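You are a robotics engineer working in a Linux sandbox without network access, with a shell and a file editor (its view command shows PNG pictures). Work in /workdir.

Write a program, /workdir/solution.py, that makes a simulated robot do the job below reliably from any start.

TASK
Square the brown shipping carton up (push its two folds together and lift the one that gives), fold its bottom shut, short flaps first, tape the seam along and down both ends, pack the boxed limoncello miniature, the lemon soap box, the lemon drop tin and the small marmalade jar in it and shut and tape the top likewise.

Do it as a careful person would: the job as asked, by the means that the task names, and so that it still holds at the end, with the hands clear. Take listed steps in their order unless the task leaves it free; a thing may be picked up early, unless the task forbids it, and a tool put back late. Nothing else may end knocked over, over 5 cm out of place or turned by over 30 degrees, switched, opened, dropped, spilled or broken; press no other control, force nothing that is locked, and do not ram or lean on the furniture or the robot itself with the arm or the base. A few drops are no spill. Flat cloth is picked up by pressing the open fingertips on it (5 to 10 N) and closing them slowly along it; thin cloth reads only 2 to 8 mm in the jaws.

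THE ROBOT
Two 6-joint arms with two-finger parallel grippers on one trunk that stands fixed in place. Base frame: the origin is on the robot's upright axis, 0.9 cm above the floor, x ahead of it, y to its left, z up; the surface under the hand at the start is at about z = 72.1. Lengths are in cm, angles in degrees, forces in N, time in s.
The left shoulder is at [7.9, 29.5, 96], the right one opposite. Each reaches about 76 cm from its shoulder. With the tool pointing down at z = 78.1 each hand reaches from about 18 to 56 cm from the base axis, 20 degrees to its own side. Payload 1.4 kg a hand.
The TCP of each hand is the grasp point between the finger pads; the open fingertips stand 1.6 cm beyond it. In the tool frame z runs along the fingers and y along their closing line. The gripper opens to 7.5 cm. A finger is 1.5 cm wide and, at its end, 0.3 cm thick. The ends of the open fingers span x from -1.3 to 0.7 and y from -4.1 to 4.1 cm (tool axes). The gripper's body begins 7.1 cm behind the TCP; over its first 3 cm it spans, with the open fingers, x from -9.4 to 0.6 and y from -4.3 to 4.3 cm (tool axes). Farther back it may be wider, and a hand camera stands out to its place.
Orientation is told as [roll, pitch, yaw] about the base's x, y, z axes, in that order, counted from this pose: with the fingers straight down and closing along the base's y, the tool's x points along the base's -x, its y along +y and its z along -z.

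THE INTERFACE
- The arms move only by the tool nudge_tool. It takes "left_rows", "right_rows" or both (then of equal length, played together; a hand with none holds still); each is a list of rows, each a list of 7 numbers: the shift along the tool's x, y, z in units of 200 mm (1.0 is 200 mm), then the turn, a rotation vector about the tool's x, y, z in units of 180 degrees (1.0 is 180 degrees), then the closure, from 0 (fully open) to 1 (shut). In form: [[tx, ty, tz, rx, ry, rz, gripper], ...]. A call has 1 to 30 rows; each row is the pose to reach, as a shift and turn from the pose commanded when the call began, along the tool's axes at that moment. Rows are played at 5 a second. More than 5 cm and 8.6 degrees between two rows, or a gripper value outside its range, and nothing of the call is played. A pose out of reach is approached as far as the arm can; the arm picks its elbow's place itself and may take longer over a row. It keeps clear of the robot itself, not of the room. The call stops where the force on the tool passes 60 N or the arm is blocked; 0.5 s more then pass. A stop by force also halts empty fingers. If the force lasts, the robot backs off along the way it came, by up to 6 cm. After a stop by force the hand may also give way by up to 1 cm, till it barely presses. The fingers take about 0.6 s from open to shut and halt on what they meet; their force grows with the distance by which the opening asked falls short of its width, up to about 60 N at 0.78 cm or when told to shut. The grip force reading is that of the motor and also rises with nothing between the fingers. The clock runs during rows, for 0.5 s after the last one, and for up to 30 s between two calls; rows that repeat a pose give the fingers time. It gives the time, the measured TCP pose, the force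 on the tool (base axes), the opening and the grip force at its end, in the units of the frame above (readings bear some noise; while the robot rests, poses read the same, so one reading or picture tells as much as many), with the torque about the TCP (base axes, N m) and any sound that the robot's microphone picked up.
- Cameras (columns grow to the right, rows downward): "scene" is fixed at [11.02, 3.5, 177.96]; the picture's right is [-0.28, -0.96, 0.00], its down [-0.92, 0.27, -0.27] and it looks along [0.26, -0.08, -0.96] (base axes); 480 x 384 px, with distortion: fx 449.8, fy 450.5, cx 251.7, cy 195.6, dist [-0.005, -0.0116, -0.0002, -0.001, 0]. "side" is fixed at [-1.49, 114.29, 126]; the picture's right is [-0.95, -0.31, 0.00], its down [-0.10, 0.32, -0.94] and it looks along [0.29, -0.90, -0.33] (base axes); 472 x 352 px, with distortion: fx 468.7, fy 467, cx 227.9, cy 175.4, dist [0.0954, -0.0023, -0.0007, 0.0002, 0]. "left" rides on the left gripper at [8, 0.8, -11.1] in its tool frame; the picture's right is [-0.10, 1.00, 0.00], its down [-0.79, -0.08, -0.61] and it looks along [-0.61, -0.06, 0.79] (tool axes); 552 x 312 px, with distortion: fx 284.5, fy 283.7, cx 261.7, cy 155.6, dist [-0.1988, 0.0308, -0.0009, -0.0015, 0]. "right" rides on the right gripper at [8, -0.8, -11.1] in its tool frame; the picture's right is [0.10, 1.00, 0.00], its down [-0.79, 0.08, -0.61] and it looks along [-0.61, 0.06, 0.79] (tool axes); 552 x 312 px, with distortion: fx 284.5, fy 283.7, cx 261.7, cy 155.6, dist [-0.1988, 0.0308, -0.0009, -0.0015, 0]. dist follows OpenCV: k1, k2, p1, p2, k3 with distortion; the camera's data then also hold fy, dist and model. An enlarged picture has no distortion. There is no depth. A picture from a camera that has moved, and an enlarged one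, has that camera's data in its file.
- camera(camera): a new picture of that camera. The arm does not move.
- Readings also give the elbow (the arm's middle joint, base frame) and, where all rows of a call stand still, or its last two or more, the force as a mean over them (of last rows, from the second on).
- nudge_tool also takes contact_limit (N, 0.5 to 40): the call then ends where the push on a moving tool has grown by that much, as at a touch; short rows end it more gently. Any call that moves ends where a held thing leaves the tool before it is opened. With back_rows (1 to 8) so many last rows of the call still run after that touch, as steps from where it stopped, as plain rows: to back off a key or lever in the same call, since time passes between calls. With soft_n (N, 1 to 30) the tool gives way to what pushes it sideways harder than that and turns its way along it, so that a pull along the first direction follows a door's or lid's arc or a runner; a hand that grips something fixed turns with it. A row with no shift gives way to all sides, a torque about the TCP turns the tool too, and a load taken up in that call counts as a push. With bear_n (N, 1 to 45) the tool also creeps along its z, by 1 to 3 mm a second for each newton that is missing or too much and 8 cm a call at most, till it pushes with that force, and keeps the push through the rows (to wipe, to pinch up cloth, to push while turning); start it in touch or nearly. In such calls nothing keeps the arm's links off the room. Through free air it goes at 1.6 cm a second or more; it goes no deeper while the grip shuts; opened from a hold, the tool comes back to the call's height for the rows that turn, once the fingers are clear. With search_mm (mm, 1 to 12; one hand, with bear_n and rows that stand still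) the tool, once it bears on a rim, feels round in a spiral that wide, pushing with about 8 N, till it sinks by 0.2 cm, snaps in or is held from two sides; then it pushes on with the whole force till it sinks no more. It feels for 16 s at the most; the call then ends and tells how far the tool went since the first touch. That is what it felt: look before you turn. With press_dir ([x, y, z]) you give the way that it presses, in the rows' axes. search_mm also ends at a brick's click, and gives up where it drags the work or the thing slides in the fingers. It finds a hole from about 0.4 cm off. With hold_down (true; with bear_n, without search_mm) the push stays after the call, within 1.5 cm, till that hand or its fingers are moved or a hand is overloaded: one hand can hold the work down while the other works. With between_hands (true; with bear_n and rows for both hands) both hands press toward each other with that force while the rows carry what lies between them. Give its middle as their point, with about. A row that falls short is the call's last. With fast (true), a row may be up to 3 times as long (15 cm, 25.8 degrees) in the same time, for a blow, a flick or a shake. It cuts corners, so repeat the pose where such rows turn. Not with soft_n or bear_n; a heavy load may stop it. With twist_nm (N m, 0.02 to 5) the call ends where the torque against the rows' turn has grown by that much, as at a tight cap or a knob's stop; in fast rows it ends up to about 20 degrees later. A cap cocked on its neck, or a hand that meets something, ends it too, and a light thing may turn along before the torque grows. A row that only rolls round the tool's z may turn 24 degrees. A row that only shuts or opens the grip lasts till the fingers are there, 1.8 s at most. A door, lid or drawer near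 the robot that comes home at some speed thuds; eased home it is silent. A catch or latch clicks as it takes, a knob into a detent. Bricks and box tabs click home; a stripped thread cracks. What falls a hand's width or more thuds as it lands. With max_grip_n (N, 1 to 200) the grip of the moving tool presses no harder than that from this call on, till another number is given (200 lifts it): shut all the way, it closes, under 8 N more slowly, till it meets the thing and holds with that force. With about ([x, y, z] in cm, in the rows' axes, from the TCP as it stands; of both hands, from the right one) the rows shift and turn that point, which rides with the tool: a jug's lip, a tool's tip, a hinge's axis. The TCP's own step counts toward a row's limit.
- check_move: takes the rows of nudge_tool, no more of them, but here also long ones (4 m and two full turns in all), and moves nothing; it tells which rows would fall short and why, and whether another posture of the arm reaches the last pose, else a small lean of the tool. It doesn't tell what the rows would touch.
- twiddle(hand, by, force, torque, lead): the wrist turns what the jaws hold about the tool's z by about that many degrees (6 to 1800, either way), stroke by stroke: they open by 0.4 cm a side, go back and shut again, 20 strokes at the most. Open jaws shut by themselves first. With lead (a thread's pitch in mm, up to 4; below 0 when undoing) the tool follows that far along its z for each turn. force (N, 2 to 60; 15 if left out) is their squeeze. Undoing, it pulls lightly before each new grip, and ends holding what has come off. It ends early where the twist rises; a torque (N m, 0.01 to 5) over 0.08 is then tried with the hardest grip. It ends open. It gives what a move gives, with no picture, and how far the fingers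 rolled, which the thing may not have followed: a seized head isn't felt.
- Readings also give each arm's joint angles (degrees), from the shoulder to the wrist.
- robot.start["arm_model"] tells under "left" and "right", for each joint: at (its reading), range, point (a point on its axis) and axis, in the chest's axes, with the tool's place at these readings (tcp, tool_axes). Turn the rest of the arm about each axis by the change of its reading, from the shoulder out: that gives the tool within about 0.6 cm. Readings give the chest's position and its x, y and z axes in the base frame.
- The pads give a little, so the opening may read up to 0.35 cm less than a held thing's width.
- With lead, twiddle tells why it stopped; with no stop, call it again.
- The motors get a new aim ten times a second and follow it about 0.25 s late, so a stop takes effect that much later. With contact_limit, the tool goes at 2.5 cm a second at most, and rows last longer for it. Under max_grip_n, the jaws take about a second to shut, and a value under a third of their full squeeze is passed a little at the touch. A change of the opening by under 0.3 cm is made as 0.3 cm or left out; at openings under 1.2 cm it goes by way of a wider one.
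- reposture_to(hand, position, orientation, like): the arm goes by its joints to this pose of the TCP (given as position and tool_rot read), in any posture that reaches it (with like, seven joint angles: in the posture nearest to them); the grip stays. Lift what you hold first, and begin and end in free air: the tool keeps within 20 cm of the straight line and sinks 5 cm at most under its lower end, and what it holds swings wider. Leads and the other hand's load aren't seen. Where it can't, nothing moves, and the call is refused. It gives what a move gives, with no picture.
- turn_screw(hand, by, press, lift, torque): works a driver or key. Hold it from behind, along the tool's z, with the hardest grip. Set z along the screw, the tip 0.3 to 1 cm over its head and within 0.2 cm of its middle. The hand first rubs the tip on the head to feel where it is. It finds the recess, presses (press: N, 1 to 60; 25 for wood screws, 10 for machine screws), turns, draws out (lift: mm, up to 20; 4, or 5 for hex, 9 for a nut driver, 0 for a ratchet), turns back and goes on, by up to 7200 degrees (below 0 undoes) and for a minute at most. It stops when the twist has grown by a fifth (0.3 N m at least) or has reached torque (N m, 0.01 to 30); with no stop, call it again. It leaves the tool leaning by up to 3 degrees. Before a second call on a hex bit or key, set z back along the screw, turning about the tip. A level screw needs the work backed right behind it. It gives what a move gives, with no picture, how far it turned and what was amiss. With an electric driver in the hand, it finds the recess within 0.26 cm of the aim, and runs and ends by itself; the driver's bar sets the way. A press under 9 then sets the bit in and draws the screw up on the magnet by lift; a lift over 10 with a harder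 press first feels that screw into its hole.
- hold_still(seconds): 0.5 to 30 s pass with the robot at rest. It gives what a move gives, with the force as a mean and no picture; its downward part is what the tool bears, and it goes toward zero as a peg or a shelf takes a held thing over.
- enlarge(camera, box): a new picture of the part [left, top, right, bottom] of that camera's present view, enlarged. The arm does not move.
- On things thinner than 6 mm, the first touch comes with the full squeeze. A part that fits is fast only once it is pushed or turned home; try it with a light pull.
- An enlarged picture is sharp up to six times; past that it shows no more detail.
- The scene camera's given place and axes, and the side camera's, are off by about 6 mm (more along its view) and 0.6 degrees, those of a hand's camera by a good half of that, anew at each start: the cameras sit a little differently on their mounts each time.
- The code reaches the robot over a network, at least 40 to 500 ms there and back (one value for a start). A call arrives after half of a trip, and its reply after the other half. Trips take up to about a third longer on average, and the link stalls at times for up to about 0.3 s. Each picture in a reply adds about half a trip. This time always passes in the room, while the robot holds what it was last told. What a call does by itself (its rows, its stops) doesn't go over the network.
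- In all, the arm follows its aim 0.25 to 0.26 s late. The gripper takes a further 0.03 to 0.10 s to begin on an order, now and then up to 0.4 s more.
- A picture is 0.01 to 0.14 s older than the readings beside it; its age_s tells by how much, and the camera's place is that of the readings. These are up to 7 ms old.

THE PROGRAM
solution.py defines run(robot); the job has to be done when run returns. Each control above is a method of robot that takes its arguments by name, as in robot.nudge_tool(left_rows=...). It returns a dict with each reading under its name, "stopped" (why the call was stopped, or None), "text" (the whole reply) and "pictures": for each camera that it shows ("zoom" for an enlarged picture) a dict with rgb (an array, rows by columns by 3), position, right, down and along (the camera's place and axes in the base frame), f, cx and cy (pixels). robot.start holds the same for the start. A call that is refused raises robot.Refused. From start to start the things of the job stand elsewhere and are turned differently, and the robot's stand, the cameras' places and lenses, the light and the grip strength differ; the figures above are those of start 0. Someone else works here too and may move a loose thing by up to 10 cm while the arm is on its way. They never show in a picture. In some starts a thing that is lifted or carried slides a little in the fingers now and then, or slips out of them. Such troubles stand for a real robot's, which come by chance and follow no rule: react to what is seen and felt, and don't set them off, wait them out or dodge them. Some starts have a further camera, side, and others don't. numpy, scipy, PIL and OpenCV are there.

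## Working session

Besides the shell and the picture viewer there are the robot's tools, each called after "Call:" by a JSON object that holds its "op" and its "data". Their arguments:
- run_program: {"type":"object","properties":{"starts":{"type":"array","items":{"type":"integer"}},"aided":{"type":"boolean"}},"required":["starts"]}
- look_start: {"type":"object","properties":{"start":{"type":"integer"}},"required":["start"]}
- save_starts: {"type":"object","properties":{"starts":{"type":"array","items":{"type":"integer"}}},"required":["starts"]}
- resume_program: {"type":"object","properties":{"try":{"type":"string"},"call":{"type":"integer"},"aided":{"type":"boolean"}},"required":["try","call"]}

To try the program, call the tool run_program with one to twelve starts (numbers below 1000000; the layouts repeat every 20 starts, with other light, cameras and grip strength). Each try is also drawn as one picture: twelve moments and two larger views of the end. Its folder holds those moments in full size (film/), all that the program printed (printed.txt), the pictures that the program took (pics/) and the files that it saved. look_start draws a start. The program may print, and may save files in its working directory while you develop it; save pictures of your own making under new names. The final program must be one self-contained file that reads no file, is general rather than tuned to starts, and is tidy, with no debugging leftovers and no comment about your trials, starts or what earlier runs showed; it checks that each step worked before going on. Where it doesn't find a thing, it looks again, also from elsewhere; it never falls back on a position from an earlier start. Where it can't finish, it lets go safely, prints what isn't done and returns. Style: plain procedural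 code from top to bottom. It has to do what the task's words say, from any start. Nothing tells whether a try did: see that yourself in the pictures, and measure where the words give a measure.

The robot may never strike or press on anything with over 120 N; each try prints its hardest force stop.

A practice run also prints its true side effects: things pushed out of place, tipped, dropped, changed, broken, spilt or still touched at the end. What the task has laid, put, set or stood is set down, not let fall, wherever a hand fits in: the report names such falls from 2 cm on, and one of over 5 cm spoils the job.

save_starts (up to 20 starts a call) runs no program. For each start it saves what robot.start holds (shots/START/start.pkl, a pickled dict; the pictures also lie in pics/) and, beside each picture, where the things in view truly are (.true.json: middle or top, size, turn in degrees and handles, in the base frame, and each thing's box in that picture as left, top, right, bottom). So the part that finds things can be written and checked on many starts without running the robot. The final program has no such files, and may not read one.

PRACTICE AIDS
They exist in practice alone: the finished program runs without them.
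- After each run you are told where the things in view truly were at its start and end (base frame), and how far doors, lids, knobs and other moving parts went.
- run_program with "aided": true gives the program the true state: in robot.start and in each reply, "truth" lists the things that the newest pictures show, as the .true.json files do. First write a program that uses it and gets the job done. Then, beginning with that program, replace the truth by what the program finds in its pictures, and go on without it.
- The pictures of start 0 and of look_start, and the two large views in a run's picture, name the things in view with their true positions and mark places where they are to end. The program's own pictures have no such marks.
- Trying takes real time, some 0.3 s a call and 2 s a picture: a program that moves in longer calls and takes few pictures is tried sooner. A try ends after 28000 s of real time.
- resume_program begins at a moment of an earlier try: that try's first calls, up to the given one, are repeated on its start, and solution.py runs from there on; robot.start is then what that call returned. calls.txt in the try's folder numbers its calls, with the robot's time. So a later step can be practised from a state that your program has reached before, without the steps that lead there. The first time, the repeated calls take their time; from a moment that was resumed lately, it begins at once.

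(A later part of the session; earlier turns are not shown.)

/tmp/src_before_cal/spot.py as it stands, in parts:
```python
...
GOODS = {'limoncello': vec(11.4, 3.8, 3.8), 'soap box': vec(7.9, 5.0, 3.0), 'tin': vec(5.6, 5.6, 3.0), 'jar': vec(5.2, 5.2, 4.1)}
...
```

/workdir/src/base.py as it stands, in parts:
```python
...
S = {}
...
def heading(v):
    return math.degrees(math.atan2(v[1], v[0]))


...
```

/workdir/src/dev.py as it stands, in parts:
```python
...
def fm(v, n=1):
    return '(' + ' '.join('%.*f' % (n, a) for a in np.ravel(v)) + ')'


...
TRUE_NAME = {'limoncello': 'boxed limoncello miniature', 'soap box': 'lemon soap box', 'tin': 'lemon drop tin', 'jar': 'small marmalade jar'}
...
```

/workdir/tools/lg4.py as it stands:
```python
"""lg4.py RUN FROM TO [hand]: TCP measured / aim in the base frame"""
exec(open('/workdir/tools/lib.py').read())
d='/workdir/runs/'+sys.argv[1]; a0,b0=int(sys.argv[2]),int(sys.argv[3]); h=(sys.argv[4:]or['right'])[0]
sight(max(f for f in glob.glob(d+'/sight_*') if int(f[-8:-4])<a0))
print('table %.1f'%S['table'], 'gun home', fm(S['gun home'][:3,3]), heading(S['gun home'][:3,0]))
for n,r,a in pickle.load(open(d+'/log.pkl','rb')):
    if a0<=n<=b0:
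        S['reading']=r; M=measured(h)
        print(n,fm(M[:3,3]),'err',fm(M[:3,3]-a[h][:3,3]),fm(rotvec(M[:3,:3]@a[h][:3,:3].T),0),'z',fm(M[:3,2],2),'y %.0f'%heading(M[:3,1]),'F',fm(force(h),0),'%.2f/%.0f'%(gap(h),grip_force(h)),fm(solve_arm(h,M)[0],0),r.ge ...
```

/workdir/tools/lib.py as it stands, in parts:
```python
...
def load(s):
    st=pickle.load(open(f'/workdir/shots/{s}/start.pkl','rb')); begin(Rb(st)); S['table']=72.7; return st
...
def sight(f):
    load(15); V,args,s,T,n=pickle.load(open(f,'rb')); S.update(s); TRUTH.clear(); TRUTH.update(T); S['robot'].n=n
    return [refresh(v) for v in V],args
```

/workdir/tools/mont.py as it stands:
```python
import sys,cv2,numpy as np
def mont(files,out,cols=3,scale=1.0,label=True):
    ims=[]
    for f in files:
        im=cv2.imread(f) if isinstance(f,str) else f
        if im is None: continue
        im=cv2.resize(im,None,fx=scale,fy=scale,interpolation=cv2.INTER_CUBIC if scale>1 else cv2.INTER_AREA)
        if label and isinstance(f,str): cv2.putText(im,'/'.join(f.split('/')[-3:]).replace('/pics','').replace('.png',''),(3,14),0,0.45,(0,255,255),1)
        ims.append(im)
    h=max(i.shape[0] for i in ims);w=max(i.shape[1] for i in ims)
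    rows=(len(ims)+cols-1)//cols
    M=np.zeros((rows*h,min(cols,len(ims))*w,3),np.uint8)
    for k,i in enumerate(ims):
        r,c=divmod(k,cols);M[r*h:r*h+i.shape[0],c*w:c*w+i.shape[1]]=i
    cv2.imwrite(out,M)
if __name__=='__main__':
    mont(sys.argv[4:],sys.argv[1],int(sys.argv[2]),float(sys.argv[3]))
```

```bash
cd /workdir && cat > /tmp/a.py <<'EOF'
exec(open('/workdir/tools/lib.py').read())
d='/workdir/runs/110_start137'
ims=[]
for f in ('close_0579','close_0600','close_0619'):
    v,name,before,T,z=pickle.load(open(f'{d}/{f}.pkl','rb'))
    ims.append(v['rgb'][:,:,::-1])
    print(f,'before',fm(before[:3,3]),'%.0f'%heading(before[:3,0]))
    for k in TRUE_NAME.values(): print('   ',k,T[k]['centre'],T[k]['yaw'],T[k]['size'],T[k]['foot_top_z'],T[k]['call'])
sight(d+'/sight_0594.pkl')
print({k:fm(v) for k,v in S['shifts'].items()},{k:fm(v) for k,v in S['offsets'].items()},S['table'],S['bias'])
for k in GOODS: print(k,fm(S['poses'][k][:3,3]),'%.0f'%heading(S['poses'][k][:3,0]),S['sizes'][k])
cv2.imwrite('/tmp/a.png',np.vstack([cv2.resize(i,None,fx=1.6,fy=1.6) for i in ims[:2]]))
EOF
python3 /tmp/a.py; python3 tools/lg4.py 110_start137 577 590 left;  python3 tools/lg4.py 110_start137 598 606 left; cat src/find.py
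```

```text
close_0579 before (29.0 18.7 72.5) -63
    boxed limoncello miniature [29.1, 18.7, 74.9] -64.0 [12.1, 4.0, 4.0] [72.9, 76.9] 579
    lemon soap box [22.0, 18.5, 74.4] -64.0 [8.4, 5.3, 3.2] [72.9, 76.0] 579
    lemon drop tin [36.4, 29.9, 74.4] -67.0 [5.9, 5.9, 3.1] [72.9, 76.0] 579
    small marmalade jar [40.2, 21.2, 74.9] -67.0 [5.3, 5.3, 4.0] [72.9, 76.9] 579
close_0600 before (28.5 18.2 72.5) -60
    boxed limoncello miniature [28.5, 18.2, 74.9] -60.0 [12.1, 4.0, 4.0] [72.9, 76.9] 600
    lemon soap box [22.3, 18.5, 74.4] -60.0 [8.4, 5.3, 3.2] [72.9, 76.0] 600
    lemon drop tin [36.4, 29.9, 74.4] -67.0 [5.9, 5.9, 3.1] [72.9, 76.0] 600
    small marmalade jar [40.2, 21.2, 74.9] -67.0 [5.3, 5.3, 4.0] [72.9, 76.9] 600
close_0619 before (27.9 17.9 72.5) -60
    boxed limoncello miniature [27.9, 17.9, 74.9] -60.0 [12.1, 4.0, 4.0] [72.9, 76.9] 619
    lemon soap box [22.1, 18.4, 74.4] -61.0 [8.4, 5.3, 3.2] [72.9, 76.0] 619
    lemon drop tin [36.4, 29.9, 74.4] -67.0 [5.9, 5.9, 3.1] [72.9, 76.0] 619
    small marmalade jar [40.2, 21.2, 74.9] -67.0 [5.3, 5.3, 4.0] [72.9, 76.9] 619
{'left': '(-2.3 0.2 0.6)', 'right': '(0.9 0.3 -0.2)'} {'left': '(-0.6 0.5 0.4 -6.4 -1.6 -1.2)', 'right': '(-0.1 -0.4 0.3 2.1 2.4 4.0)'} 71.6739714291329 [-0.22 -0.12 -0.44]
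limoncello (28.6 18.3 72.5) -60 [11.4  3.8  3.8]
soap box (22.0 18.6 72.5) -63 [7.9 5.  3. ]
tin (36.4 29.9 72.5) -71 [5.6 5.6 3. ]
jar (40.1 21.1 72.5) -69 [5.2 5.2 4.1]
table 71.7 gun home (49.6 -42.3 71.7) 15.199999999958798
578 (29.4 19.6 83.4) err (-0.1 0.1 0.1) (-0 -0 0) z (-0.10 -0.17 -0.98) y 27 F (-1 1 0) 7.45/0 (21 19 118 44 79 -41) 
580 (29.1 18.8 81.5) err (0.1 0.1 0.1) (-0 -0 0) z (-0.10 -0.17 -0.98) y 27 F (1 0 2) 7.45/0 (23 22 120 40 79 -40) 
581 (28.9 18.6 79.0) err (0.0 0.1 0.1) (-0 -0 -0) z (-0.11 -0.17 -0.98) y 27 F (1 0 0) 7.45/0 (23 26 121 35 79 -39) 
582 (28.9 18.7 76.8) err (-0.0 0.1 1.6) (-0 -0 -0) z (-0.11 -0.17 -0.98) y 27 F (-1 2 13) 7.45/0 (23 29 122 30 78 -39) 
583 (28.9 18.7 76.8) err (-0.1 0.0 3.0) (-0 1 0) z (-0.13 -0.17 -0.98) y 28 F (1 4 25) 7.45/0 (23 30 121 32 78 -39) 
584 (28.1 18.3 76.8) err (-0.9 -0.3 3.0) (-1 4 1) z (-0.17 -0.19 -0.97) y 28 F (3 1 23) 5.40/2 (23 31 121 33 76 -38) 
585 (27.9 18.2 76.8) err (-1.1 -0.4 3.0) (-1 4 2) z (-0.17 -0.20 -0.96) y 29 F (3 -0 24) 4.86/2 (23 31 121 33 75 -38) 
586 (27.7 18.1 76.8) err (-1.3 -0.6 3.1) (-2 4 2) z (-0.18 -0.21 -0.96) y 29 F (1 0 23) 4.45/6 (23 31 121 33 75 -38) 
587 (28.9 18.8 79.9) err (-0.1 0.1 -2.4) (-0 0 0) z (-0.11 -0.17 -0.98) y 27 F (-1 -0 1) 1.52/0 (23 24 121 37 78 -39) 
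588 (28.8 18.7 80.0) err (-0.0 -0.1 0.0) (-0 0 -0) z (-0.11 -0.17 -0.98) y 27 F (-1 0 -0) 0.08/0 (23 24 121 37 78 -39) 
589 (28.8 18.7 80.0) err (-0.0 -0.0 0.0) (-0 0 -0) z (-0.11 -0.17 -0.98) y 27 F (-1 1 -0) 0.08/0 (23 24 121 37 78 -39) 
590 (28.8 18.7 80.0) err (-0.0 -0.0 0.0) (-0 0 -0) z (-0.11 -0.17 -0.98) y 27 F (-1 -0 0) 4.98/0 (23 24 121 37 78 -39) 
table 71.7 gun home (49.6 -42.3 71.7) 15.199999999958798
599 (29.1 19.1 83.5) err (0.1 0.0 0.2) (-0 -0 0) z (-0.09 -0.18 -0.98) y 30 F (-2 0 1) 7.49/0 (22 19 119 43 78 -37) 
601 (28.6 18.4 81.6) err (0.2 0.1 0.2) (-0 -0 0) z (-0.09 -0.18 -0.98) y 30 F (1 -0 0) 7.49/0 (24 21 121 39 78 -36) 
602 (28.3 18.1 79.0) err (0.1 -0.0 0.3) (-0 -0 -0) z (-0.10 -0.18 -0.98) y 30 F (-0 0 0) 7.49/0 (24 25 123 33 78 -35) 
603 (28.3 18.1 76.8) err (0.1 -0.2 1.7) (-1 0 0) z (-0.11 -0.18 -0.98) y 30 F (-1 2 13) 7.49/0 (24 29 123 30 78 -35) 
604 (28.3 18.2 76.8) err (0.1 -0.2 3.0) (-1 2 1) z (-0.12 -0.19 -0.98) y 31 F (1 4 26) 7.49/1 (24 29 123 30 77 -35) 
605 (27.6 17.7 76.8) err (-0.7 -0.7 3.1) (-2 4 1) z (-0.15 -0.21 -0.97) y 31 F (0 1 24) 5.59/8 (24 30 123 31 75 -35) 
606 (27.6 17.7 76.8) err (-0.7 -0.7 3.1) (-2 4 1) z (-0.15 -0.21 -0.97) y 31 F (1 1 24) 5.59/8 (24 30 123 31 75 -35) 
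# ---------------------------------------------------------------- calibration on the flat carton

FLAT_ANGLE, HOME_POSTURE = 2.0, vec(0, 31, 107, 42, 90, 0)


def lying(x, y, yaw, angle, table):
    """The pose of the carton as it lies on its front wall."""
    return pose((x, y, table + BOARD + WIDTH / 2 * math.sin(math.radians(angle))), rot(UP, yaw))


def fingertip_pixels(views):
    """Where the tips of the open fingers show in the views of one hand: (point of the tool, pixel) pairs."""
    light, pairs = np.median([v['light'] for v in views], 0), []
    for side in (1, -1):
        tip = vec(0.7, 3.87 * side, 1.6)
        corner = project(views[0], tip, views[0]['given'])[0].astype(int) - 32
        patch = light[corner[1]:corner[1] + 75, corner[0]:corner[0] + 64]
        dark, bright = np.percentile(patch[50:], 10), np.median(patch[:25])
        labels, count = ndimage.label(patch < (dark + bright) / 2)
        rows, columns = np.nonzero(labels == 1 + np.argmax(np.bincount(labels[-1], minlength=2)[1:]))
        if bright - dark > 0.3 and len(rows) and rows.min() > 1:
            pairs.append((tip, corner + vec(columns[rows <= rows.min() + 1].mean(), rows.min() - 0.5)))
    return pairs


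def viewpoints(hand, target, count):
    """Clear hand poses, as unlike each other as may be, from which the hand's camera sees a point."""
    q = np.random.default_rng(0).uniform((-40, -30, 35, -75, 30, -105), (85, 80, 150, 78, 150, 105), (250000, 6))
    T = tool_pose(hand, q)
    sight = target - T[:, :3, 3] - T[:, :3, :3] @ vec(8, 0, -11.1)
    far = np.linalg.norm(sight, axis=1)
    good = ((T[:, :3, :3] @ unit((-0.5, 0, 0.87)) * sight).sum(1) > 0.99 * far) & (far > 25) & (far < 36) & (-sight[:, 2] > 0.6 * far)
    q, T = q[good], T[good]
    q = q[(clearance(hand, T, FULL_GAP)[1] > 5) & (np.abs(solve_arm(hand, T)[0] - q).max(1) < 1)]
    if len(q) < count:
        return tool_pose(hand, q)
    picks = [np.argmin(q[:, 5])]
    while len(picks) < count:
        picks.append(np.argmax(np.linalg.norm((q[:, None] - q[picks]) / q.std(0), axis=2).min(1)))
    return tool_pose(hand, q[sorted(picks, key=lambda i: q[i, 5])])


def look_from(hand, T):
    travel(hand, T, FULL_GAP)
    note(S['robot'].hold_still(seconds=0.5))
    return look(hand)


def small_move(v):
    return pose(v[:3], from_rotvec(v[3:6]))


def note_errors(hand, errors):
    """Joint offsets, shift and camera mount of an arm. At its home posture, the offsets turn the hand but leave it in place."""
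    S['offsets'][hand], S['mounts'][hand] = errors[:6], small_move(errors[9:])
    S['shifts'][hand] = errors[6:9] + (tool_pose(hand, HOME_POSTURE) - tool_pose(hand, HOME_POSTURE + errors[:6]))[:3, 3]


def adjust(K, views, reaches):
    """Finds joint offsets, camera mounts and bench height from views of the flat carton; gives the carton's pose."""
    boxes, fixes = list(panels(K, FLAT_ANGLE).values()), []
    for view in views:
        view['pose'] = camera_pose(view)
        x, share, information = fit_edges(lambda v: (boxes, [view['pose'] @ small_move(v)]), np.zeros(6), (1.5, 1.5, 1.5, 4, 4, 4),
                                          [view], reaches)
        if share > 0.5:
            fixes.append((view, inv(view['pose'] @ small_move(x)) @ K, np.linalg.cholesky(information).T))
    if any(sum(view['owner'] == hand for view, _, _ in fixes) < 3 for hand in HANDS):
        raise Failed('the hand cameras do not show the carton well')
    own = {hand: [view for view in views if view['owner'] == hand] for hand in HANDS}
    tips = [(own[hand][0], *pair) for hand in HANDS for pair in fingertip_pixels(own[hand])]
    arm, mount = vec(0.45, 0.6, 0.7, 2.5, 1.8, 2.2, 0.15, 0.15, 0.15), vec(0.3, 0.3, 0.45, 0.35, 0.35, 0.35)
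    guess, spread = np.r_[K[:2, 3], heading(K[:3, 0]), S['table'], np.zeros(36)], np.r_[2, 2, 3, 2, arm, mount, arm, mount, 1.6 * mount]

    def take(x):
        note_errors('left', x[4:])
        note_errors('right', x[19:])
        S['table'], S['mounts']['scene'] = x[3], small_move(x[34:])
        return lying(*x[:3], FLAT_ANGLE, x[3])

    def misfit(x):
        back, parts = inv(take(x)), [(x - guess) / spread]
        for view, carton_seen, weight in fixes:
            miss = carton_seen @ back @ camera_pose(view)
            parts.append(weight @ np.r_[miss[:3, 3], rotvec(miss[:3, :3])])
        for view, tip, pixel in tips:
            parts.append(project(view, tip, view['given'] @ S['mounts'][view['owner']])[0] - pixel)
        return np.concatenate(parts)

    found = optimize.least_squares(misfit, guess, loss='soft_l1', f_scale=2, x_scale=spread, max_nfev=15)
    print('   calibrated on', len(fixes), 'of', len(views), 'tips', len(tips), 'cost %.0f' % found.cost, 'table %.2f' % found.x[3])  #dev
    return take(found.x)


def park(*hands):
    """Takes the hands out of the view, giving all things a wide berth. A hand that a stop has put off its aim is set right there."""
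    for hand in hands:
        T = tool_pose(hand, vec(-25, -25, 85, 70, 90, 0))
        if apart(T, S['aim'][hand])[0] > 3:
            if clearance(hand, S['aim'][hand])[1] < 5:
                move(speed=22, **{hand: way_out(hand, 6)})
            travel(hand, T, margin=6)
            if (apart(T, measured(hand)) > vec(1.1, 4)).any():
                print('   bearings', hand, fm(apart(T, measured(hand))))  #dev
                take_bearings(hand)


def calibrate():
    """Looks at the flat carton from many postures, to learn where the hands and cameras truly are."""
    for _ in range(3):
        K, views = S['carton'], []
        for hand in HANDS:
            views += [look_from(hand, T) for T in viewpoints(hand, K[:3, 3], 9)]
            park(hand)
        views.append(see_flat_carton(on_bench(K[:3, 3]), 15))
        if np.linalg.norm(apart(K, S['carton']) / vec(0.4, 1.5)) < 1:
            break
    for reaches in ((45, 20, 8, 3, 2), (6, 3, 2, 2)):
        K = adjust(K, views, reaches)
    S['aim'] = {hand: corrected(hand, S['sent'][hand]) for hand in HANDS}
    note_carton(K, FLAT_ANGLE)
```

View /tmp/a.png

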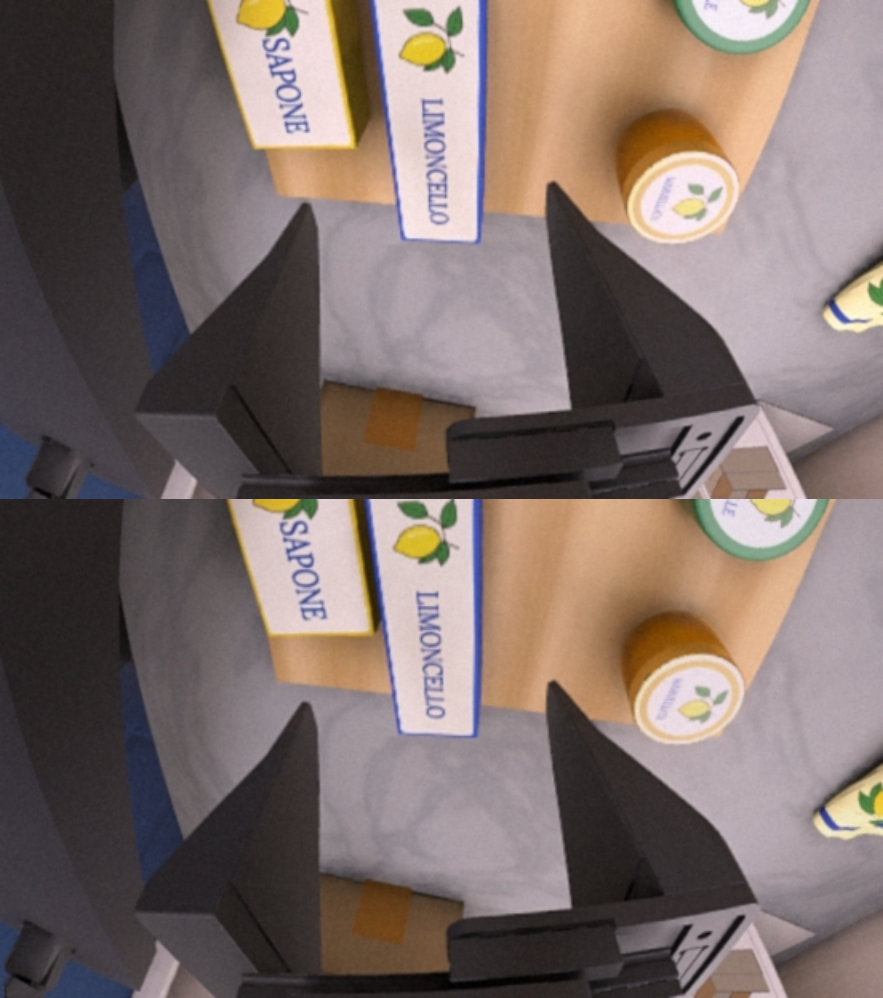

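```bash
cd /workdir && cat src/tape.py src/main.py; tail -42 runs/110_start128/log.txt | cut -c1-190 | head -24
```

```text
# ---------------------------------------------------------------- the tape gun

ROLLER, ROLLER_RADIUS, ROLLER_GIVE, GUN_WEIGHT, GUN_MIDDLE = vec(10.6, -6.15, 2.9), 1.2, 0.45, 4.7, vec(-1, -0.5, 2.5)
GUN_BALLS = np.array([(*(2.8 * toward(a))[:2], 2.9, 3.1) for a in range(0, 360, 45)] + [(x, -2.75, 2.9, 1.8) for x in (-11, -14, -17.3)]
                     + [(6.5, -3.5, 2.9, 2.2)])
GUN_NOSE = np.array([(10.3, y, z, 2) for y in (-3, -6) for z in (1.5, 4.3)])
GUN_HANDLE, HOLD, END_WALL, LEGS = 2.2, 28, (LENGTH + BOARD) / 2 + ROLLER_RADIUS, {'bottom': 5.8, 'top': 4.7}
GUN_GRIP = placed((-7.2, -2.75, 0.9), rot((0, 1, 0), -20) @ down(180))


def gun_at(point, way, pitch):
    """The gun's pose with its roller at a point, heading this way, its handle tilted forward from upright."""
    R = axes(np.cross(UP, way), -UP * math.cos(math.radians(pitch)) - way * math.sin(math.radians(pitch)))
    return placed(point, R, ROLLER)


def swing_gun(goal, wary):
    """Takes the gun by its handle from behind and slides it over the bench."""
    G = S['poses']['gun']
    grips = [placed((x, -2.75, 1.2 + abs(tilt) / 30), rot((0, 1, 0), -lean) @ rot((1, 0, 0), tilt) @ down()) for x in (-9, -12) for lean in range(0, 51, 10)
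             for tilt in range(-28, 29, 7)]
    way = [shifted(G, 7 * UP)] + [between(G, goal, t) for t in np.linspace(0, 1, 5)] + [shifted(goal, 7 * UP)]
    paths = np.array(way) @ np.array(grips)[:, None]
    paths[:, (0, -1)] = eased('right', paths[:, (0, -1)])
    path = list(paths[choose('right', paths, -4 * np.abs(paths[:, 1, 2, 1]), 2, opening=6, boxes=boxes_but('gun'), touching=True)[0]])
    travel('right', path[0], 6)
    if wary and not see_close('right', 'gun'):
        return
    move(right=path[1], speed=6, wait=1)
    grip(right=0, wait=7, options={'max_grip_n': 14})
    rise = (measured('right')[2, 3] - path[1][2, 3]) * UP
    if -0.6 < gap('right') - GUN_HANDLE < 1.3 and rise[2] < 2:
        follow(right=[shifted(T, rise + UP) for T in path[1:-1] + path[-2:-1]] + [shifted(path[-2], rise)])
        note_thing('gun', goal)
    release('right', 6, [eased('right', shifted(measured('right'), 6 * UP))])


def bearing(G, push=(0, 0, 0)):
    """The right hand's aim that holds the gun in this pose and pushes so with its roller."""
    return pressing('right', G @ GUN_GRIP, (GUN_WEIGHT * UP, at(inv(GUN_GRIP), GUN_MIDDLE)), (push, at(inv(GUN_GRIP), ROLLER)))


def gun_move():
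    """The least shift and turn of the gun after which the right hand can take its handle with the camera to the front."""
    G = S['poses']['gun']
    moves = grid_of(range(-24, 5, 2), range(-12, 13, 2), range(-70, 81, 10))
    places = bench_pose((*G[:2, 3], heading(G[:3, 0])) + moves)
    room = room_for(places, GUN_BALLS[:, :3], 1 - np.minimum(GUN_BALLS[:, 0], 0), 'gun')
    bonus = np.minimum(room - 5, 0) - np.linalg.norm(moves * (1, 1, 0.08), axis=1) / 20 - 0.4 * moves.any(1)
    paths = np.stack([places @ pose(rise * UP) @ GUN_GRIP for rise in (0, 8)], 1)
    k = choose('right', paths, bonus, 2.2, opening=7, boxes=boxes_but('gun'), touching=True, partner=False)[0]
    if S.get('verbose') and moves[k].any(): print('   gun move', moves[k], 'room %.1f' % room[k])  #dev
    return moves[k].any(), places[k]


def note_gun_held(balls):
    S['held']['right'] = np.column_stack([at(inv(GUN_GRIP), balls[:, :3]), balls[:, 3]])


def carry_gun(G):
    """Takes the gun through free air to a pose; here its nose, too, has to keep clear of all things."""
    note_gun_held(np.vstack([GUN_BALLS, GUN_NOSE]))
    way = route('right', measured('right'), G @ GUN_GRIP, 5)
    note_gun_held(GUN_BALLS)
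    move(speed=22, right=[bearing(T @ inv(GUN_GRIP)) for T in way])


def take_gun():
    for attempt in range(6):
        see_thing('gun')
        needed, G = gun_move()
        if needed:
            swing_gun(G, attempt < 2)
            continue
        travel('right', shifted(G, 7 * UP) @ GUN_GRIP, 7)
        if attempt > 2 or see_close('right', 'gun'):
            move(right=G @ GUN_GRIP, speed=6, wait=2)
            grip(right=0, wait=5)
            print('   gun grip', gap('right'))  #dev
            if abs(gap('right') - GUN_HANDLE) < 0.6:
                del S['things']['gun']
                note_gun_held(GUN_BALLS)
                return move(right=[bearing(shifted(G, z * UP)) for z in (1, 7)], speed=8, wait=2)
            release('right', 7, [shifted(G, 7 * UP) @ GUN_GRIP])
    raise Failed('the tape gun cannot be taken')


def put_gun_back():
    for attempt in range(4):
        see_thing('gun')
        distance, angle = apart(S['poses']['gun'], S['gun home'])
        if distance < 2.5 + attempt / 2 and angle < 15 + 3 * attempt:
            return
        swing_gun(S['gun home'], attempt < 1)
    raise Failed('the tape gun is not back in its place')


def lay_gun():
    """Lays the gun back where it was taken."""
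    G = S['poses']['gun']
    carry_gun(shifted(G, 7 * UP))
    move(right=[bearing(shifted(G, 0.5 * UP)), G @ GUN_GRIP], speed=3, wait=2)
    release('right', 7, [shifted(G, 7 * UP) @ GUN_GRIP])
    note_thing('gun', G)


def gun_over(end, ahead, rise):
    """The gun's pose with its roller so far along the seam from the middle, and so far above it."""
    return gun_at(seam_point(end, -ahead, rise), -S['carton'][:3, 0], np.interp(ahead, (-12, -7, 10.5, 12), (13, 18, 44, 54)))


def roller_now():
    return at(measured('right') @ inv(GUN_GRIP), ROLLER)


def rips_heard():
    """The tape rips every two centimetres or so as it comes off the roll, and snaps when it is cut."""
    return S['heard'].split('snap')[0].count('rip')


def roll(end, first, last, normal, push):
    """Presses the roller on a face of the carton and rolls it to a place or over the face's edge; tells how deep it ran."""
    miss, depths = np.zeros(3), []
    for place in np.linspace(first, last, 2 + int(math.dist(first, last) / 1.4)):
        G, near_edge = gun_over(end, *place), abs(place[0]) > 9.5 and place[1] > -1.5
        if near_edge and 'rip' not in S['heard']:
            break
        move(right=bearing(shifted(G, miss), -(5 if near_edge else push) * normal), speed=4, wait=1)
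        short = at(G, ROLLER) - roller_now()
        depths.append(short @ normal)
        miss = np.clip(miss + 0.6 * (short - normal * depths[-1]), -2.5, 2.5)
        if near_edge and depths[-1] > np.median(depths) + 1:
            break
        if depths[-1] > 3:
            S['slippery'] = True
            move(right=bearing(shifted(G, 3 * normal)), speed=4)
            raise Failed('the carton gives way to the tape gun')
    return np.median(depths)


def best_hold(end, holds, bonus, stations, opening):
    """Of these poses, the one in which the left hand presses best while the gun passes these stations."""
    mates = np.array([gun_over(end, *station) @ GUN_GRIP for station in stations])
    shut = (S['carton'], S['angle'], {**S['folds'], **{(wall, end): 90 for wall in WALLS}})
    merit = merits('left', holds[:, None].repeat(len(mates), 1), bonus, opening=opening, touching=True, partner=mates, **surroundings([shut]))
    best = np.argsort(-merit)[:400]
    aims, share = utmost('left', holds[best], (-HOLD * UP, TIP))
    k = np.argmax(merit[best] + 7 * share + 3 * np.minimum(arms_apart(aims[:, None], mates).min(1) - 6.5, 0))
    if S.get('verbose'): print('   hold %.1f share %.2f aim %.1f real %.1f' % (merit[best[k]] - bonus[best[k]], share[k], arms_apart(aims[k], mates).min(), 3 + clearance('left', holds[[best[k]] * len(mates)], opening, [], partner=mates)[1].min()), fm(solve_arm('left', holds[best[k]])[0], 0))  #dev
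    return holds[best[k]], shut


def hold_shut(end):
    """The open fingers of the left hand, one on either side of the seam, press both long flaps down."""
    K = S['carton']
    turns = np.array([rot(UP, spin) @ rot(K[:3, 2], lean) @ axes(-UP, side * K[:3, 0]) for side in (1, -1) for lean in range(-50, 51, 5)
                      for spin in (0, -12, 12)])
    holds = placed([seam_point(end, along, 0.2) for along in (-3, -4.5)], turns).reshape(-1, 4, 4)
    bonus = -2 * holds[:, 2, 2] - np.abs(holds[:, :3, 1] @ K[:3, 0]) + np.tile((0.3, 0), len(turns))
    T, shut = best_hold(end, holds, bonus, [(-END_WALL, 1.2), (-7, 1.2)], FULL_GAP)
    travel('left', eased('left', shifted(T, 9 * UP)), FULL_GAP)
    move(speed=4, left=eased('left', shifted(T, 4 * UP)))
    for push in (7, 14, 21, HOLD):
        height = np.clip(at(measured('left'), TIP)[2] - at(T, TIP)[2] - 2, 0, 2)
        move(speed=5, wait=1, left=pressing('left', shifted(T, height * UP), (-push * UP, TIP)))
    note_carton(*shut)
    return T


def hold_aside(end):
    """The closed fingers of the left hand press the carton down beside the way of the gun."""
    spots = [seam_point(end, along) + 6 * np.cross(UP, S['carton'][:3, 0]) for along in (-5, -2, 1, 4)]
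    holds = placed(spots, edgewise(slanted(range(-170, -49, 8), range(20, 69, 8), range(0, 360, 10)), 0.58)).reshape(-1, 4, 4)
    T = best_hold(end, holds, -2 * holds[:, 2, 2], ((-7, 1.2), (-3, 1.2), (2, 1.2), (7, 1.2), (12, 1.2), (12.5, -5)), 0.1)[0]
    travel('left', eased('left', shifted(T, 3 * UP)), 0.1)
    move(left=[T] + [pressing('left', T, (-push * UP, TIP)) for push in (8, HOLD)], speed=5, wait=2)
    return T


def cutting(end, tilt):
    """The gun's pose at the end of its run, tilted on to its blade."""
    G = gun_over(end, END_WALL, -LEGS[end])
    return turned(G, at(G, ROLLER), np.cross(UP, S['carton'][:3, 0]), tilt)


def tape_seam(end):
    """Runs the gun up one end wall, along the seam and down the other wall, and cuts the tape; tells whether all of it took."""
    hold, way, top, leg = hold_shut(end), -S['carton'][:3, 0], ROLLER_RADIUS, -LEGS[end]
    carry_gun(gun_over(end, -END_WALL - 3, -4))
    S['heard'] = ''
    for push in (4.8, 7) if S['slippery'] else (6.3, 9.5):
        move(right=bearing(gun_over(end, -END_WALL, leg)), speed=4)
        depth = roll(end, (-END_WALL, leg), (-END_WALL, top), -way, push)
        if 'rip' in S['heard']:
            break
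        move(right=bearing(gun_over(end, -END_WALL - 2, -3)), speed=4)
    else:
        raise Failed('the end of the tape does not stick')
    S['heard'] = S['heard'].split('snap')[-1]
    first_leg = rips_heard()
    note_carton(shifted(S['carton'], np.clip(depth - ROLLER_GIVE, -1, 1.5) * way), S['angle'])
    roll(end, (np.clip((roller_now() - S['carton'][:3, 3]) @ way + 0.8, -9.2, -7.2), top), (-7, top), UP, max(push, 8))
    move(left=[hold, shifted(hold, 4 * way + 6 * UP)], speed=8)
    hold, before = hold_aside(end), rips_heard()
    roll(end, (-6, top), (10.3, top), UP, max(push, 8))
    seam, drop = rips_heard() - before, seam_point(end, 0, top)[2] - roller_now()[2]
    below_edge = -2 - np.clip(drop, 0, 1)
    corner = (10.6, top), (END_WALL, top), (END_WALL + 0.7, 0), (END_WALL + 0.4, below_edge)
    move(right=[bearing(gun_over(end, *place)) for place in (corner if drop < 2 else corner[-1:])], speed=4)
    before = rips_heard() - (drop >= 2)
    roll(end, (END_WALL, below_edge), (END_WALL, leg), way, push)
    if rips_heard() == before + 1:
        roll(end, (END_WALL, leg - 0.4), (END_WALL, leg - 0.7), way, push)
    last_leg = rips_heard() - before
    for tilt in (26, 32, 38):
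        move(right=[bearing(cutting(end, a), -4 * way) for a in (0, tilt)], speed=4, turn_speed=15, wait=2)
        if 'snap' in S['heard']:
            break
    move(right=[bearing(shifted(cutting(end, tilt), back * way)) for back in (0, 4)], speed=4)
    move(left=[hold, eased('left', shifted(hold, 5 * UP))], speed=8)
    print('   tape', first_leg, seam, last_leg, 'snap' in S['heard'], tilt, push)  #dev
    return min(first_leg, last_leg) >= 2 and seam >= 6 and 'snap' in S['heard']


def tape_shows(end):
    """Whether the seam is of a warmer colour than the flaps beside it or else gleams, nearly all along."""
    view = look('scene', S['carton'][:3, 3])
    spots = at(S['carton'], grid_of(np.linspace(-9, 9, 9), ENDS[end] * HEIGHT / 2, (-6, -5, 5, 6, -0.5, 0, 0.5)))
    cues = np.array([sample(view[cue], project(view, spots)[0]) for cue in ('warmth', 'light')]).reshape(2, 9, -1)
    contrast = (np.median(cues[..., 4:], 2) - np.median(cues[..., :4], 2)).max(0)
    print('   seam', fm(contrast, 1))  #dev
    return (contrast > 0.08).sum() >= 8
# ---------------------------------------------------------------- the job

def get_ready():
    """Finds all things, and calibrates arms and cameras on the flat carton."""
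    see_flat_carton(on_bench((40, -20)), 40, 1)
    survey()
    place_flat_carton(4)
    calibrate()
    survey()
    S['gun home'] = S['poses']['gun']


def let_go(hands=HANDS):
    """Lays back what the hands hold and takes them clear of everything."""
    for hand in hands:
        T = measured(hand)
        away = eased(hand, shifted(T, (0, SIDE[hand], 3)) @ pose((0, 0, -4))) if clearance(hand, T)[1] < 4 else T
        if S['held'][hand] is None:
            release(hand, gap(hand) + 2, [away])
        else:
            move(speed=6, **{hand: [T, away]})
    park(*(hand for hand in HANDS if S['held'][hand] is None))
    if S['held']['right'] is not None and 'gun' not in S['things']:
        lay_gun()
    elif any(load is not None for load in S['held'].values()):
        set_down(*S['taken'])
    park(*HANDS)


def take_stock():
    """Sees how the carton stands after a step was broken off, and where the gun lies if it has slipped."""
    K = S['carton']
    flaps = [(wall, end) for wall in WALLS for end in ENDS if ENDS[end] * K[2, 1] > 0.9 and S['folds'].get((wall, end), 0) < 75]
    see_carton(spread=2.5, angle_spread=3 if S['folds'] else 30, flaps=flaps)
    if 'gun' not in S['things']:
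        see_thing('gun', 30)


STEPS = (('find the things', get_ready), ('square the carton', square_up), ('fold the bottom shut', shut_bottom),
         ('tape the bottom', tape_end, 'bottom'), ('pack the goods', pack_goods), ('fold the top shut', shut_top),
         ('tape the top', tape_end, 'top'), ('put the tape gun back', put_gun_back))


def managed(step, *details):
    """Does a step and tells whether it worked."""
    try:
        step(*details)
    except (Failed, S['robot'].Refused) as trouble:
        print('Trouble:', trouble)
        print(whence(trouble)); look()  #dev
        return False
    return True


def accomplished(step, *details):
    """Tries a step up to five times, letting go and looking at the carton after each failure."""
    for _ in range(5):
        if managed(step, *details):
            return True
        free = any(managed(let_go, hands) for hands in (HANDS, HANDS[::-1], HANDS))
        if not (free and (step is get_ready or managed(take_stock))):
            break
    return False


def run(robot):
    begin(robot)
    dev_begin(robot, STATE)  #dev
    for k, (_, *step) in enumerate(STEPS):
        if k < S.get('step', 0): continue  #dev
        if not accomplished(*step):
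            print('Not done:', ', '.join(name for name, *_ in STEPS[k:]))
            return
        S['step'] = k + 1; checkpoint(str(k + 1))  #dev
    managed(let_go)
    print('The carton is packed, and taped at both ends.')
   FAILED [997] check_loads:336 < play:362 < move:382 < lay_gun:1916 < tape_end:2138
[1006] take_stock: (48 -14 -44) a87  sh0.66 | a88 ft=48
   seek gun scene 0.36 (42.4 -52.5 72.2) 40 0.0 6
   seek gun right 0.57 (49.4 -64.0 72.2) -16 5.0 6
   seam (0.3 0.4 0.4 0.5 0.5 0.5 0.6 0.6 0.6)
CHECKPOINT 7 call 1020 clock 2029.5
   seek gun scene 0.35 (45.9 -63.8 72.2) -15 0.0 6
   seek gun right 0.34 (45.8 -53.7 72.2) 36 3.0 6
   seek gun right 0.37 (44.9 -52.7 72.2) 28 5.0 6
   seek gun right 0.35 (55.3 -57.8 72.2) -27 0.0 6
Trouble: the gun is not to be seen
   FAILED [1031] seek:1077 < see_thing:1082 < put_gun_back:1904
[1039] take_stock: (48 -14 -44) a87  sh0.65 | a88 
   seek gun scene 0.35 (52.4 -57.2 72.2) -9 0.0 6
   seek gun right 0.24 (52.1 -48.2 72.2) 35 6.0 6
   seek gun right 0.33 (39.1 -54.5 72.2) -177 3.0 6
   seek gun right 0.34 (44.9 -51.3 72.2) 49 3.0 6
Trouble: the gun is not to be seen
   FAILED [1050] seek:1077 < see_thing:1082 < put_gun_back:1904
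[1058] take_stock: (48 -14 -44) a87  sh0.66 | a88 
   seek gun scene 0.33 (52.8 -52.7 72.2) -1 0.0 6
   seek gun right 0.16 (42.8 -59.0 72.2) 157 3.0 6
   seek gun right 0.17 (40.1 -53.3 72.2) -175 5.0 6
   seek gun right 0.37 (35.9 -62.7 72.2) -138 5.0 6
```

```bash
cd /workdir && cat src/close.py | tail -45; grep -n "gun\|tape" runs/110_start128/log.txt | head -24 | cut -c1-200; python3 tools/lg4.py 110_start128 988 999 right; grep -i "gun" runs/110_start128/printed.txt | head; sed -n 1,200p runs/110_start128/calls.txt | tail -1; grep -n "^99[0-9]" runs/110_start128/calls.txt | cut -c1-200
```

```text
def shut_bottom():
    stand_carton('bottom')
    if least_fold([(wall, 'bottom') for wall in LONG]) < 13:
        shift_carton('bottom', taping_place('bottom'))
        fold_short_flaps('bottom', 118)
        for wall in SHORT:
            crease((wall, 'bottom'), 158)
            see_carton()
        shift_carton('bottom', taping_place('bottom'))
    fold_long_flaps('bottom')


def shut_top():
    """The goods leave room to crease only one short flap; the other is held down while the first long flap goes over it."""
    for _ in range(3):
        if least_fold([('front', 'top')]) < 13:
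            shift_carton('top', free_place(vec(42, -18, -83), (4, 6, 8)))
            fold_short_flaps('top', 108)
            crease(('right', 'top'), 158)
            see_carton()
            bend_over(('front', 'top'), 52, ('left', 'top'))
            see_carton(flaps=[('front', 'top')])
    if least_fold([('back', 'top')]) < 13:
        shift_carton('top', taping_place('top'))
    fold_long_flaps('top')


def tape_end(end):
    """Tapes the seam, unless a whole run of the gun has been heard already, and looks whether the tape holds."""
    if S['taped'] != end:
        if least_fold([(wall, end) for wall in LONG]) == 90 and not tape_shows(end):
            see_carton(flaps=[(wall, end) for wall in LONG])
        shift_carton(end, taping_place(end), 2.5)
        fold_long_flaps(end)
        take_gun()
        S['taped'] = end if tape_seam(end) else None
        park('left')
        lay_gun()
        see_carton()
    if not (S['taped'] and tape_shows(end)):
        S['taped'] = None
        raise Failed('the tape does not hold the %s shut' % end)
    look_at_legs(end)  #dev
30:   gun move [ 0.  0. 50.] room 17.9
31:   close gun 0.59 (0.0 -0.2) 2
32:   close gun 0.68 (0.2 -0.3) 0
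33:   gun grip 2.18
37:   tape 4 9 2 True 26 6.3
38:[433] tape_end: (45 -16 -46) a88  sh0.56 WIDE5 | a87 
98:   close gun 0.68 (0.2 -0.3) 0
99:   gun grip 2.18
103:   tape 4 9 2 True 26 6.3
106:   FAILED [997] check_loads:336 < play:362 < move:382 < lay_gun:1916 < tape_end:2138
108:   seek gun scene 0.36 (42.4 -52.5 72.2) 40 0.0 6
109:   seek gun right 0.57 (49.4 -64.0 72.2) -16 5.0 6
112:   seek gun scene 0.35 (45.9 -63.8 72.2) -15 0.0 6
113:   seek gun right 0.34 (45.8 -53.7 72.2) 36 3.0 6
114:   seek gun right 0.37 (44.9 -52.7 72.2) 28 5.0 6
115:   seek gun right 0.35 (55.3 -57.8 72.2) -27 0.0 6
116:Trouble: the gun is not to be seen
117:   FAILED [1031] seek:1077 < see_thing:1082 < put_gun_back:1904
119:   seek gun scene 0.35 (52.4 -57.2 72.2) -9 0.0 6
120:   seek gun right 0.24 (52.1 -48.2 72.2) 35 6.0 6
121:   seek gun right 0.33 (39.1 -54.5 72.2) -177 3.0 6
122:   seek gun right 0.34 (44.9 -51.3 72.2) 49 3.0 6
123:Trouble: the gun is not to be seen
124:   FAILED [1050] seek:1077 < see_thing:1082 < put_gun_back:1904
table 72.2 gun home (40.4 -50.3 72.2) -16.20000000030683
988 (30.0 4.7 91.8) err (-1.9 3.0 -0.9) (8 5 7) z (0.86 0.47 -0.19) y 135 F (-5 4 -2) 2.18/58 (77 20 142 -55 137 -44) 
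989 (35.0 -0.0 96.5) err (-2.3 1.9 -2.9) (2 7 6) z (0.77 0.58 -0.28) y 136 F (-2 3 -4) 2.18/58 (58 -4 145 -34 110 -23) snap
990 (32.2 2.3 96.4) err (-0.7 -0.8 -3.0) (-4 4 1) z (0.77 0.57 -0.29) y 136 F (0 -2 -3) 2.18/58 (66 -2 143 -31 118 -20) 
991 (32.2 2.3 96.4) err (-0.7 -0.8 -3.0) (-4 4 1) z (0.77 0.57 -0.29) y 136 F (-0 -2 -4) 2.18/58 (66 -2 143 -31 118 -20) 
992 (32.2 2.3 96.4) err (-0.7 -0.8 -3.0) (-4 4 1) z (0.77 0.57 -0.29) y 136 F (-0 -2 -4) 2.18/58 (66 -2 143 -31 118 -20) 
993 (32.2 2.3 96.4) err (-0.7 -0.8 -3.0) (-4 4 1) z (0.77 0.57 -0.29) y 136 F (-0 -1 -4) 2.18/58 (66 -2 143 -31 118 -20) 
994 (48.2 -55.8 91.9) err (-1.0 0.4 -2.8) (-0 4 -0) z (0.68 -0.08 -0.72) y -32 F (-1 0 -3) 2.18/58 (-45 23 107 13 65 79) 
995 (37.3 -55.8 81.5) err (-1.0 0.2 -1.7) (-1 3 0) z (0.30 0.20 -0.93) y -55 F (1 0 -4) 2.18/58 (-55 35 104 41 69 90) 
996 (38.2 -56.1 80.9) err (1.1 0.2 6.5) (1 -4 0) z (0.35 0.21 -0.92) y -55 F (-0 0 0) 0.00/44 (-55 37 104 37 66 90) 
997 (38.2 -56.1 80.9) err (0.0 0.0 0.0) (0 0 0) z (0.35 0.21 -0.92) y -55 F (-0 1 0) 0.00/44 (-55 37 104 37 66 90) 
999 (38.2 -56.1 80.9) err (0.0 0.0 0.0) (0 0 0) z (0.35 0.21 -0.92) y -55 F (0 0 1) 0.00/44 (-55 37 104 37 66 90) 
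Trouble: the gun is not to be seen
Trouble: the gun is not to be seen
Trouble: the gun is not to be seen
Trouble: the gun is not to be seen
Trouble: the gun is not to be seen
Not done: put the tape gun back
200 547.0 s nudge_tool
990:990 1953.0 s nudge_tool
991:991 1956.9 s nudge_tool
992:992 1958.2 s nudge_tool
993:993 1963.2 s nudge_tool
994:994 1970.4 s nudge_tool
995:995 1972.3 s nudge_tool
996:996 1974.1 s nudge_tool
997:997 1976.2 s hold_still
998:998 1976.4 s camera
999:999 1977.4 s nudge_tool
```

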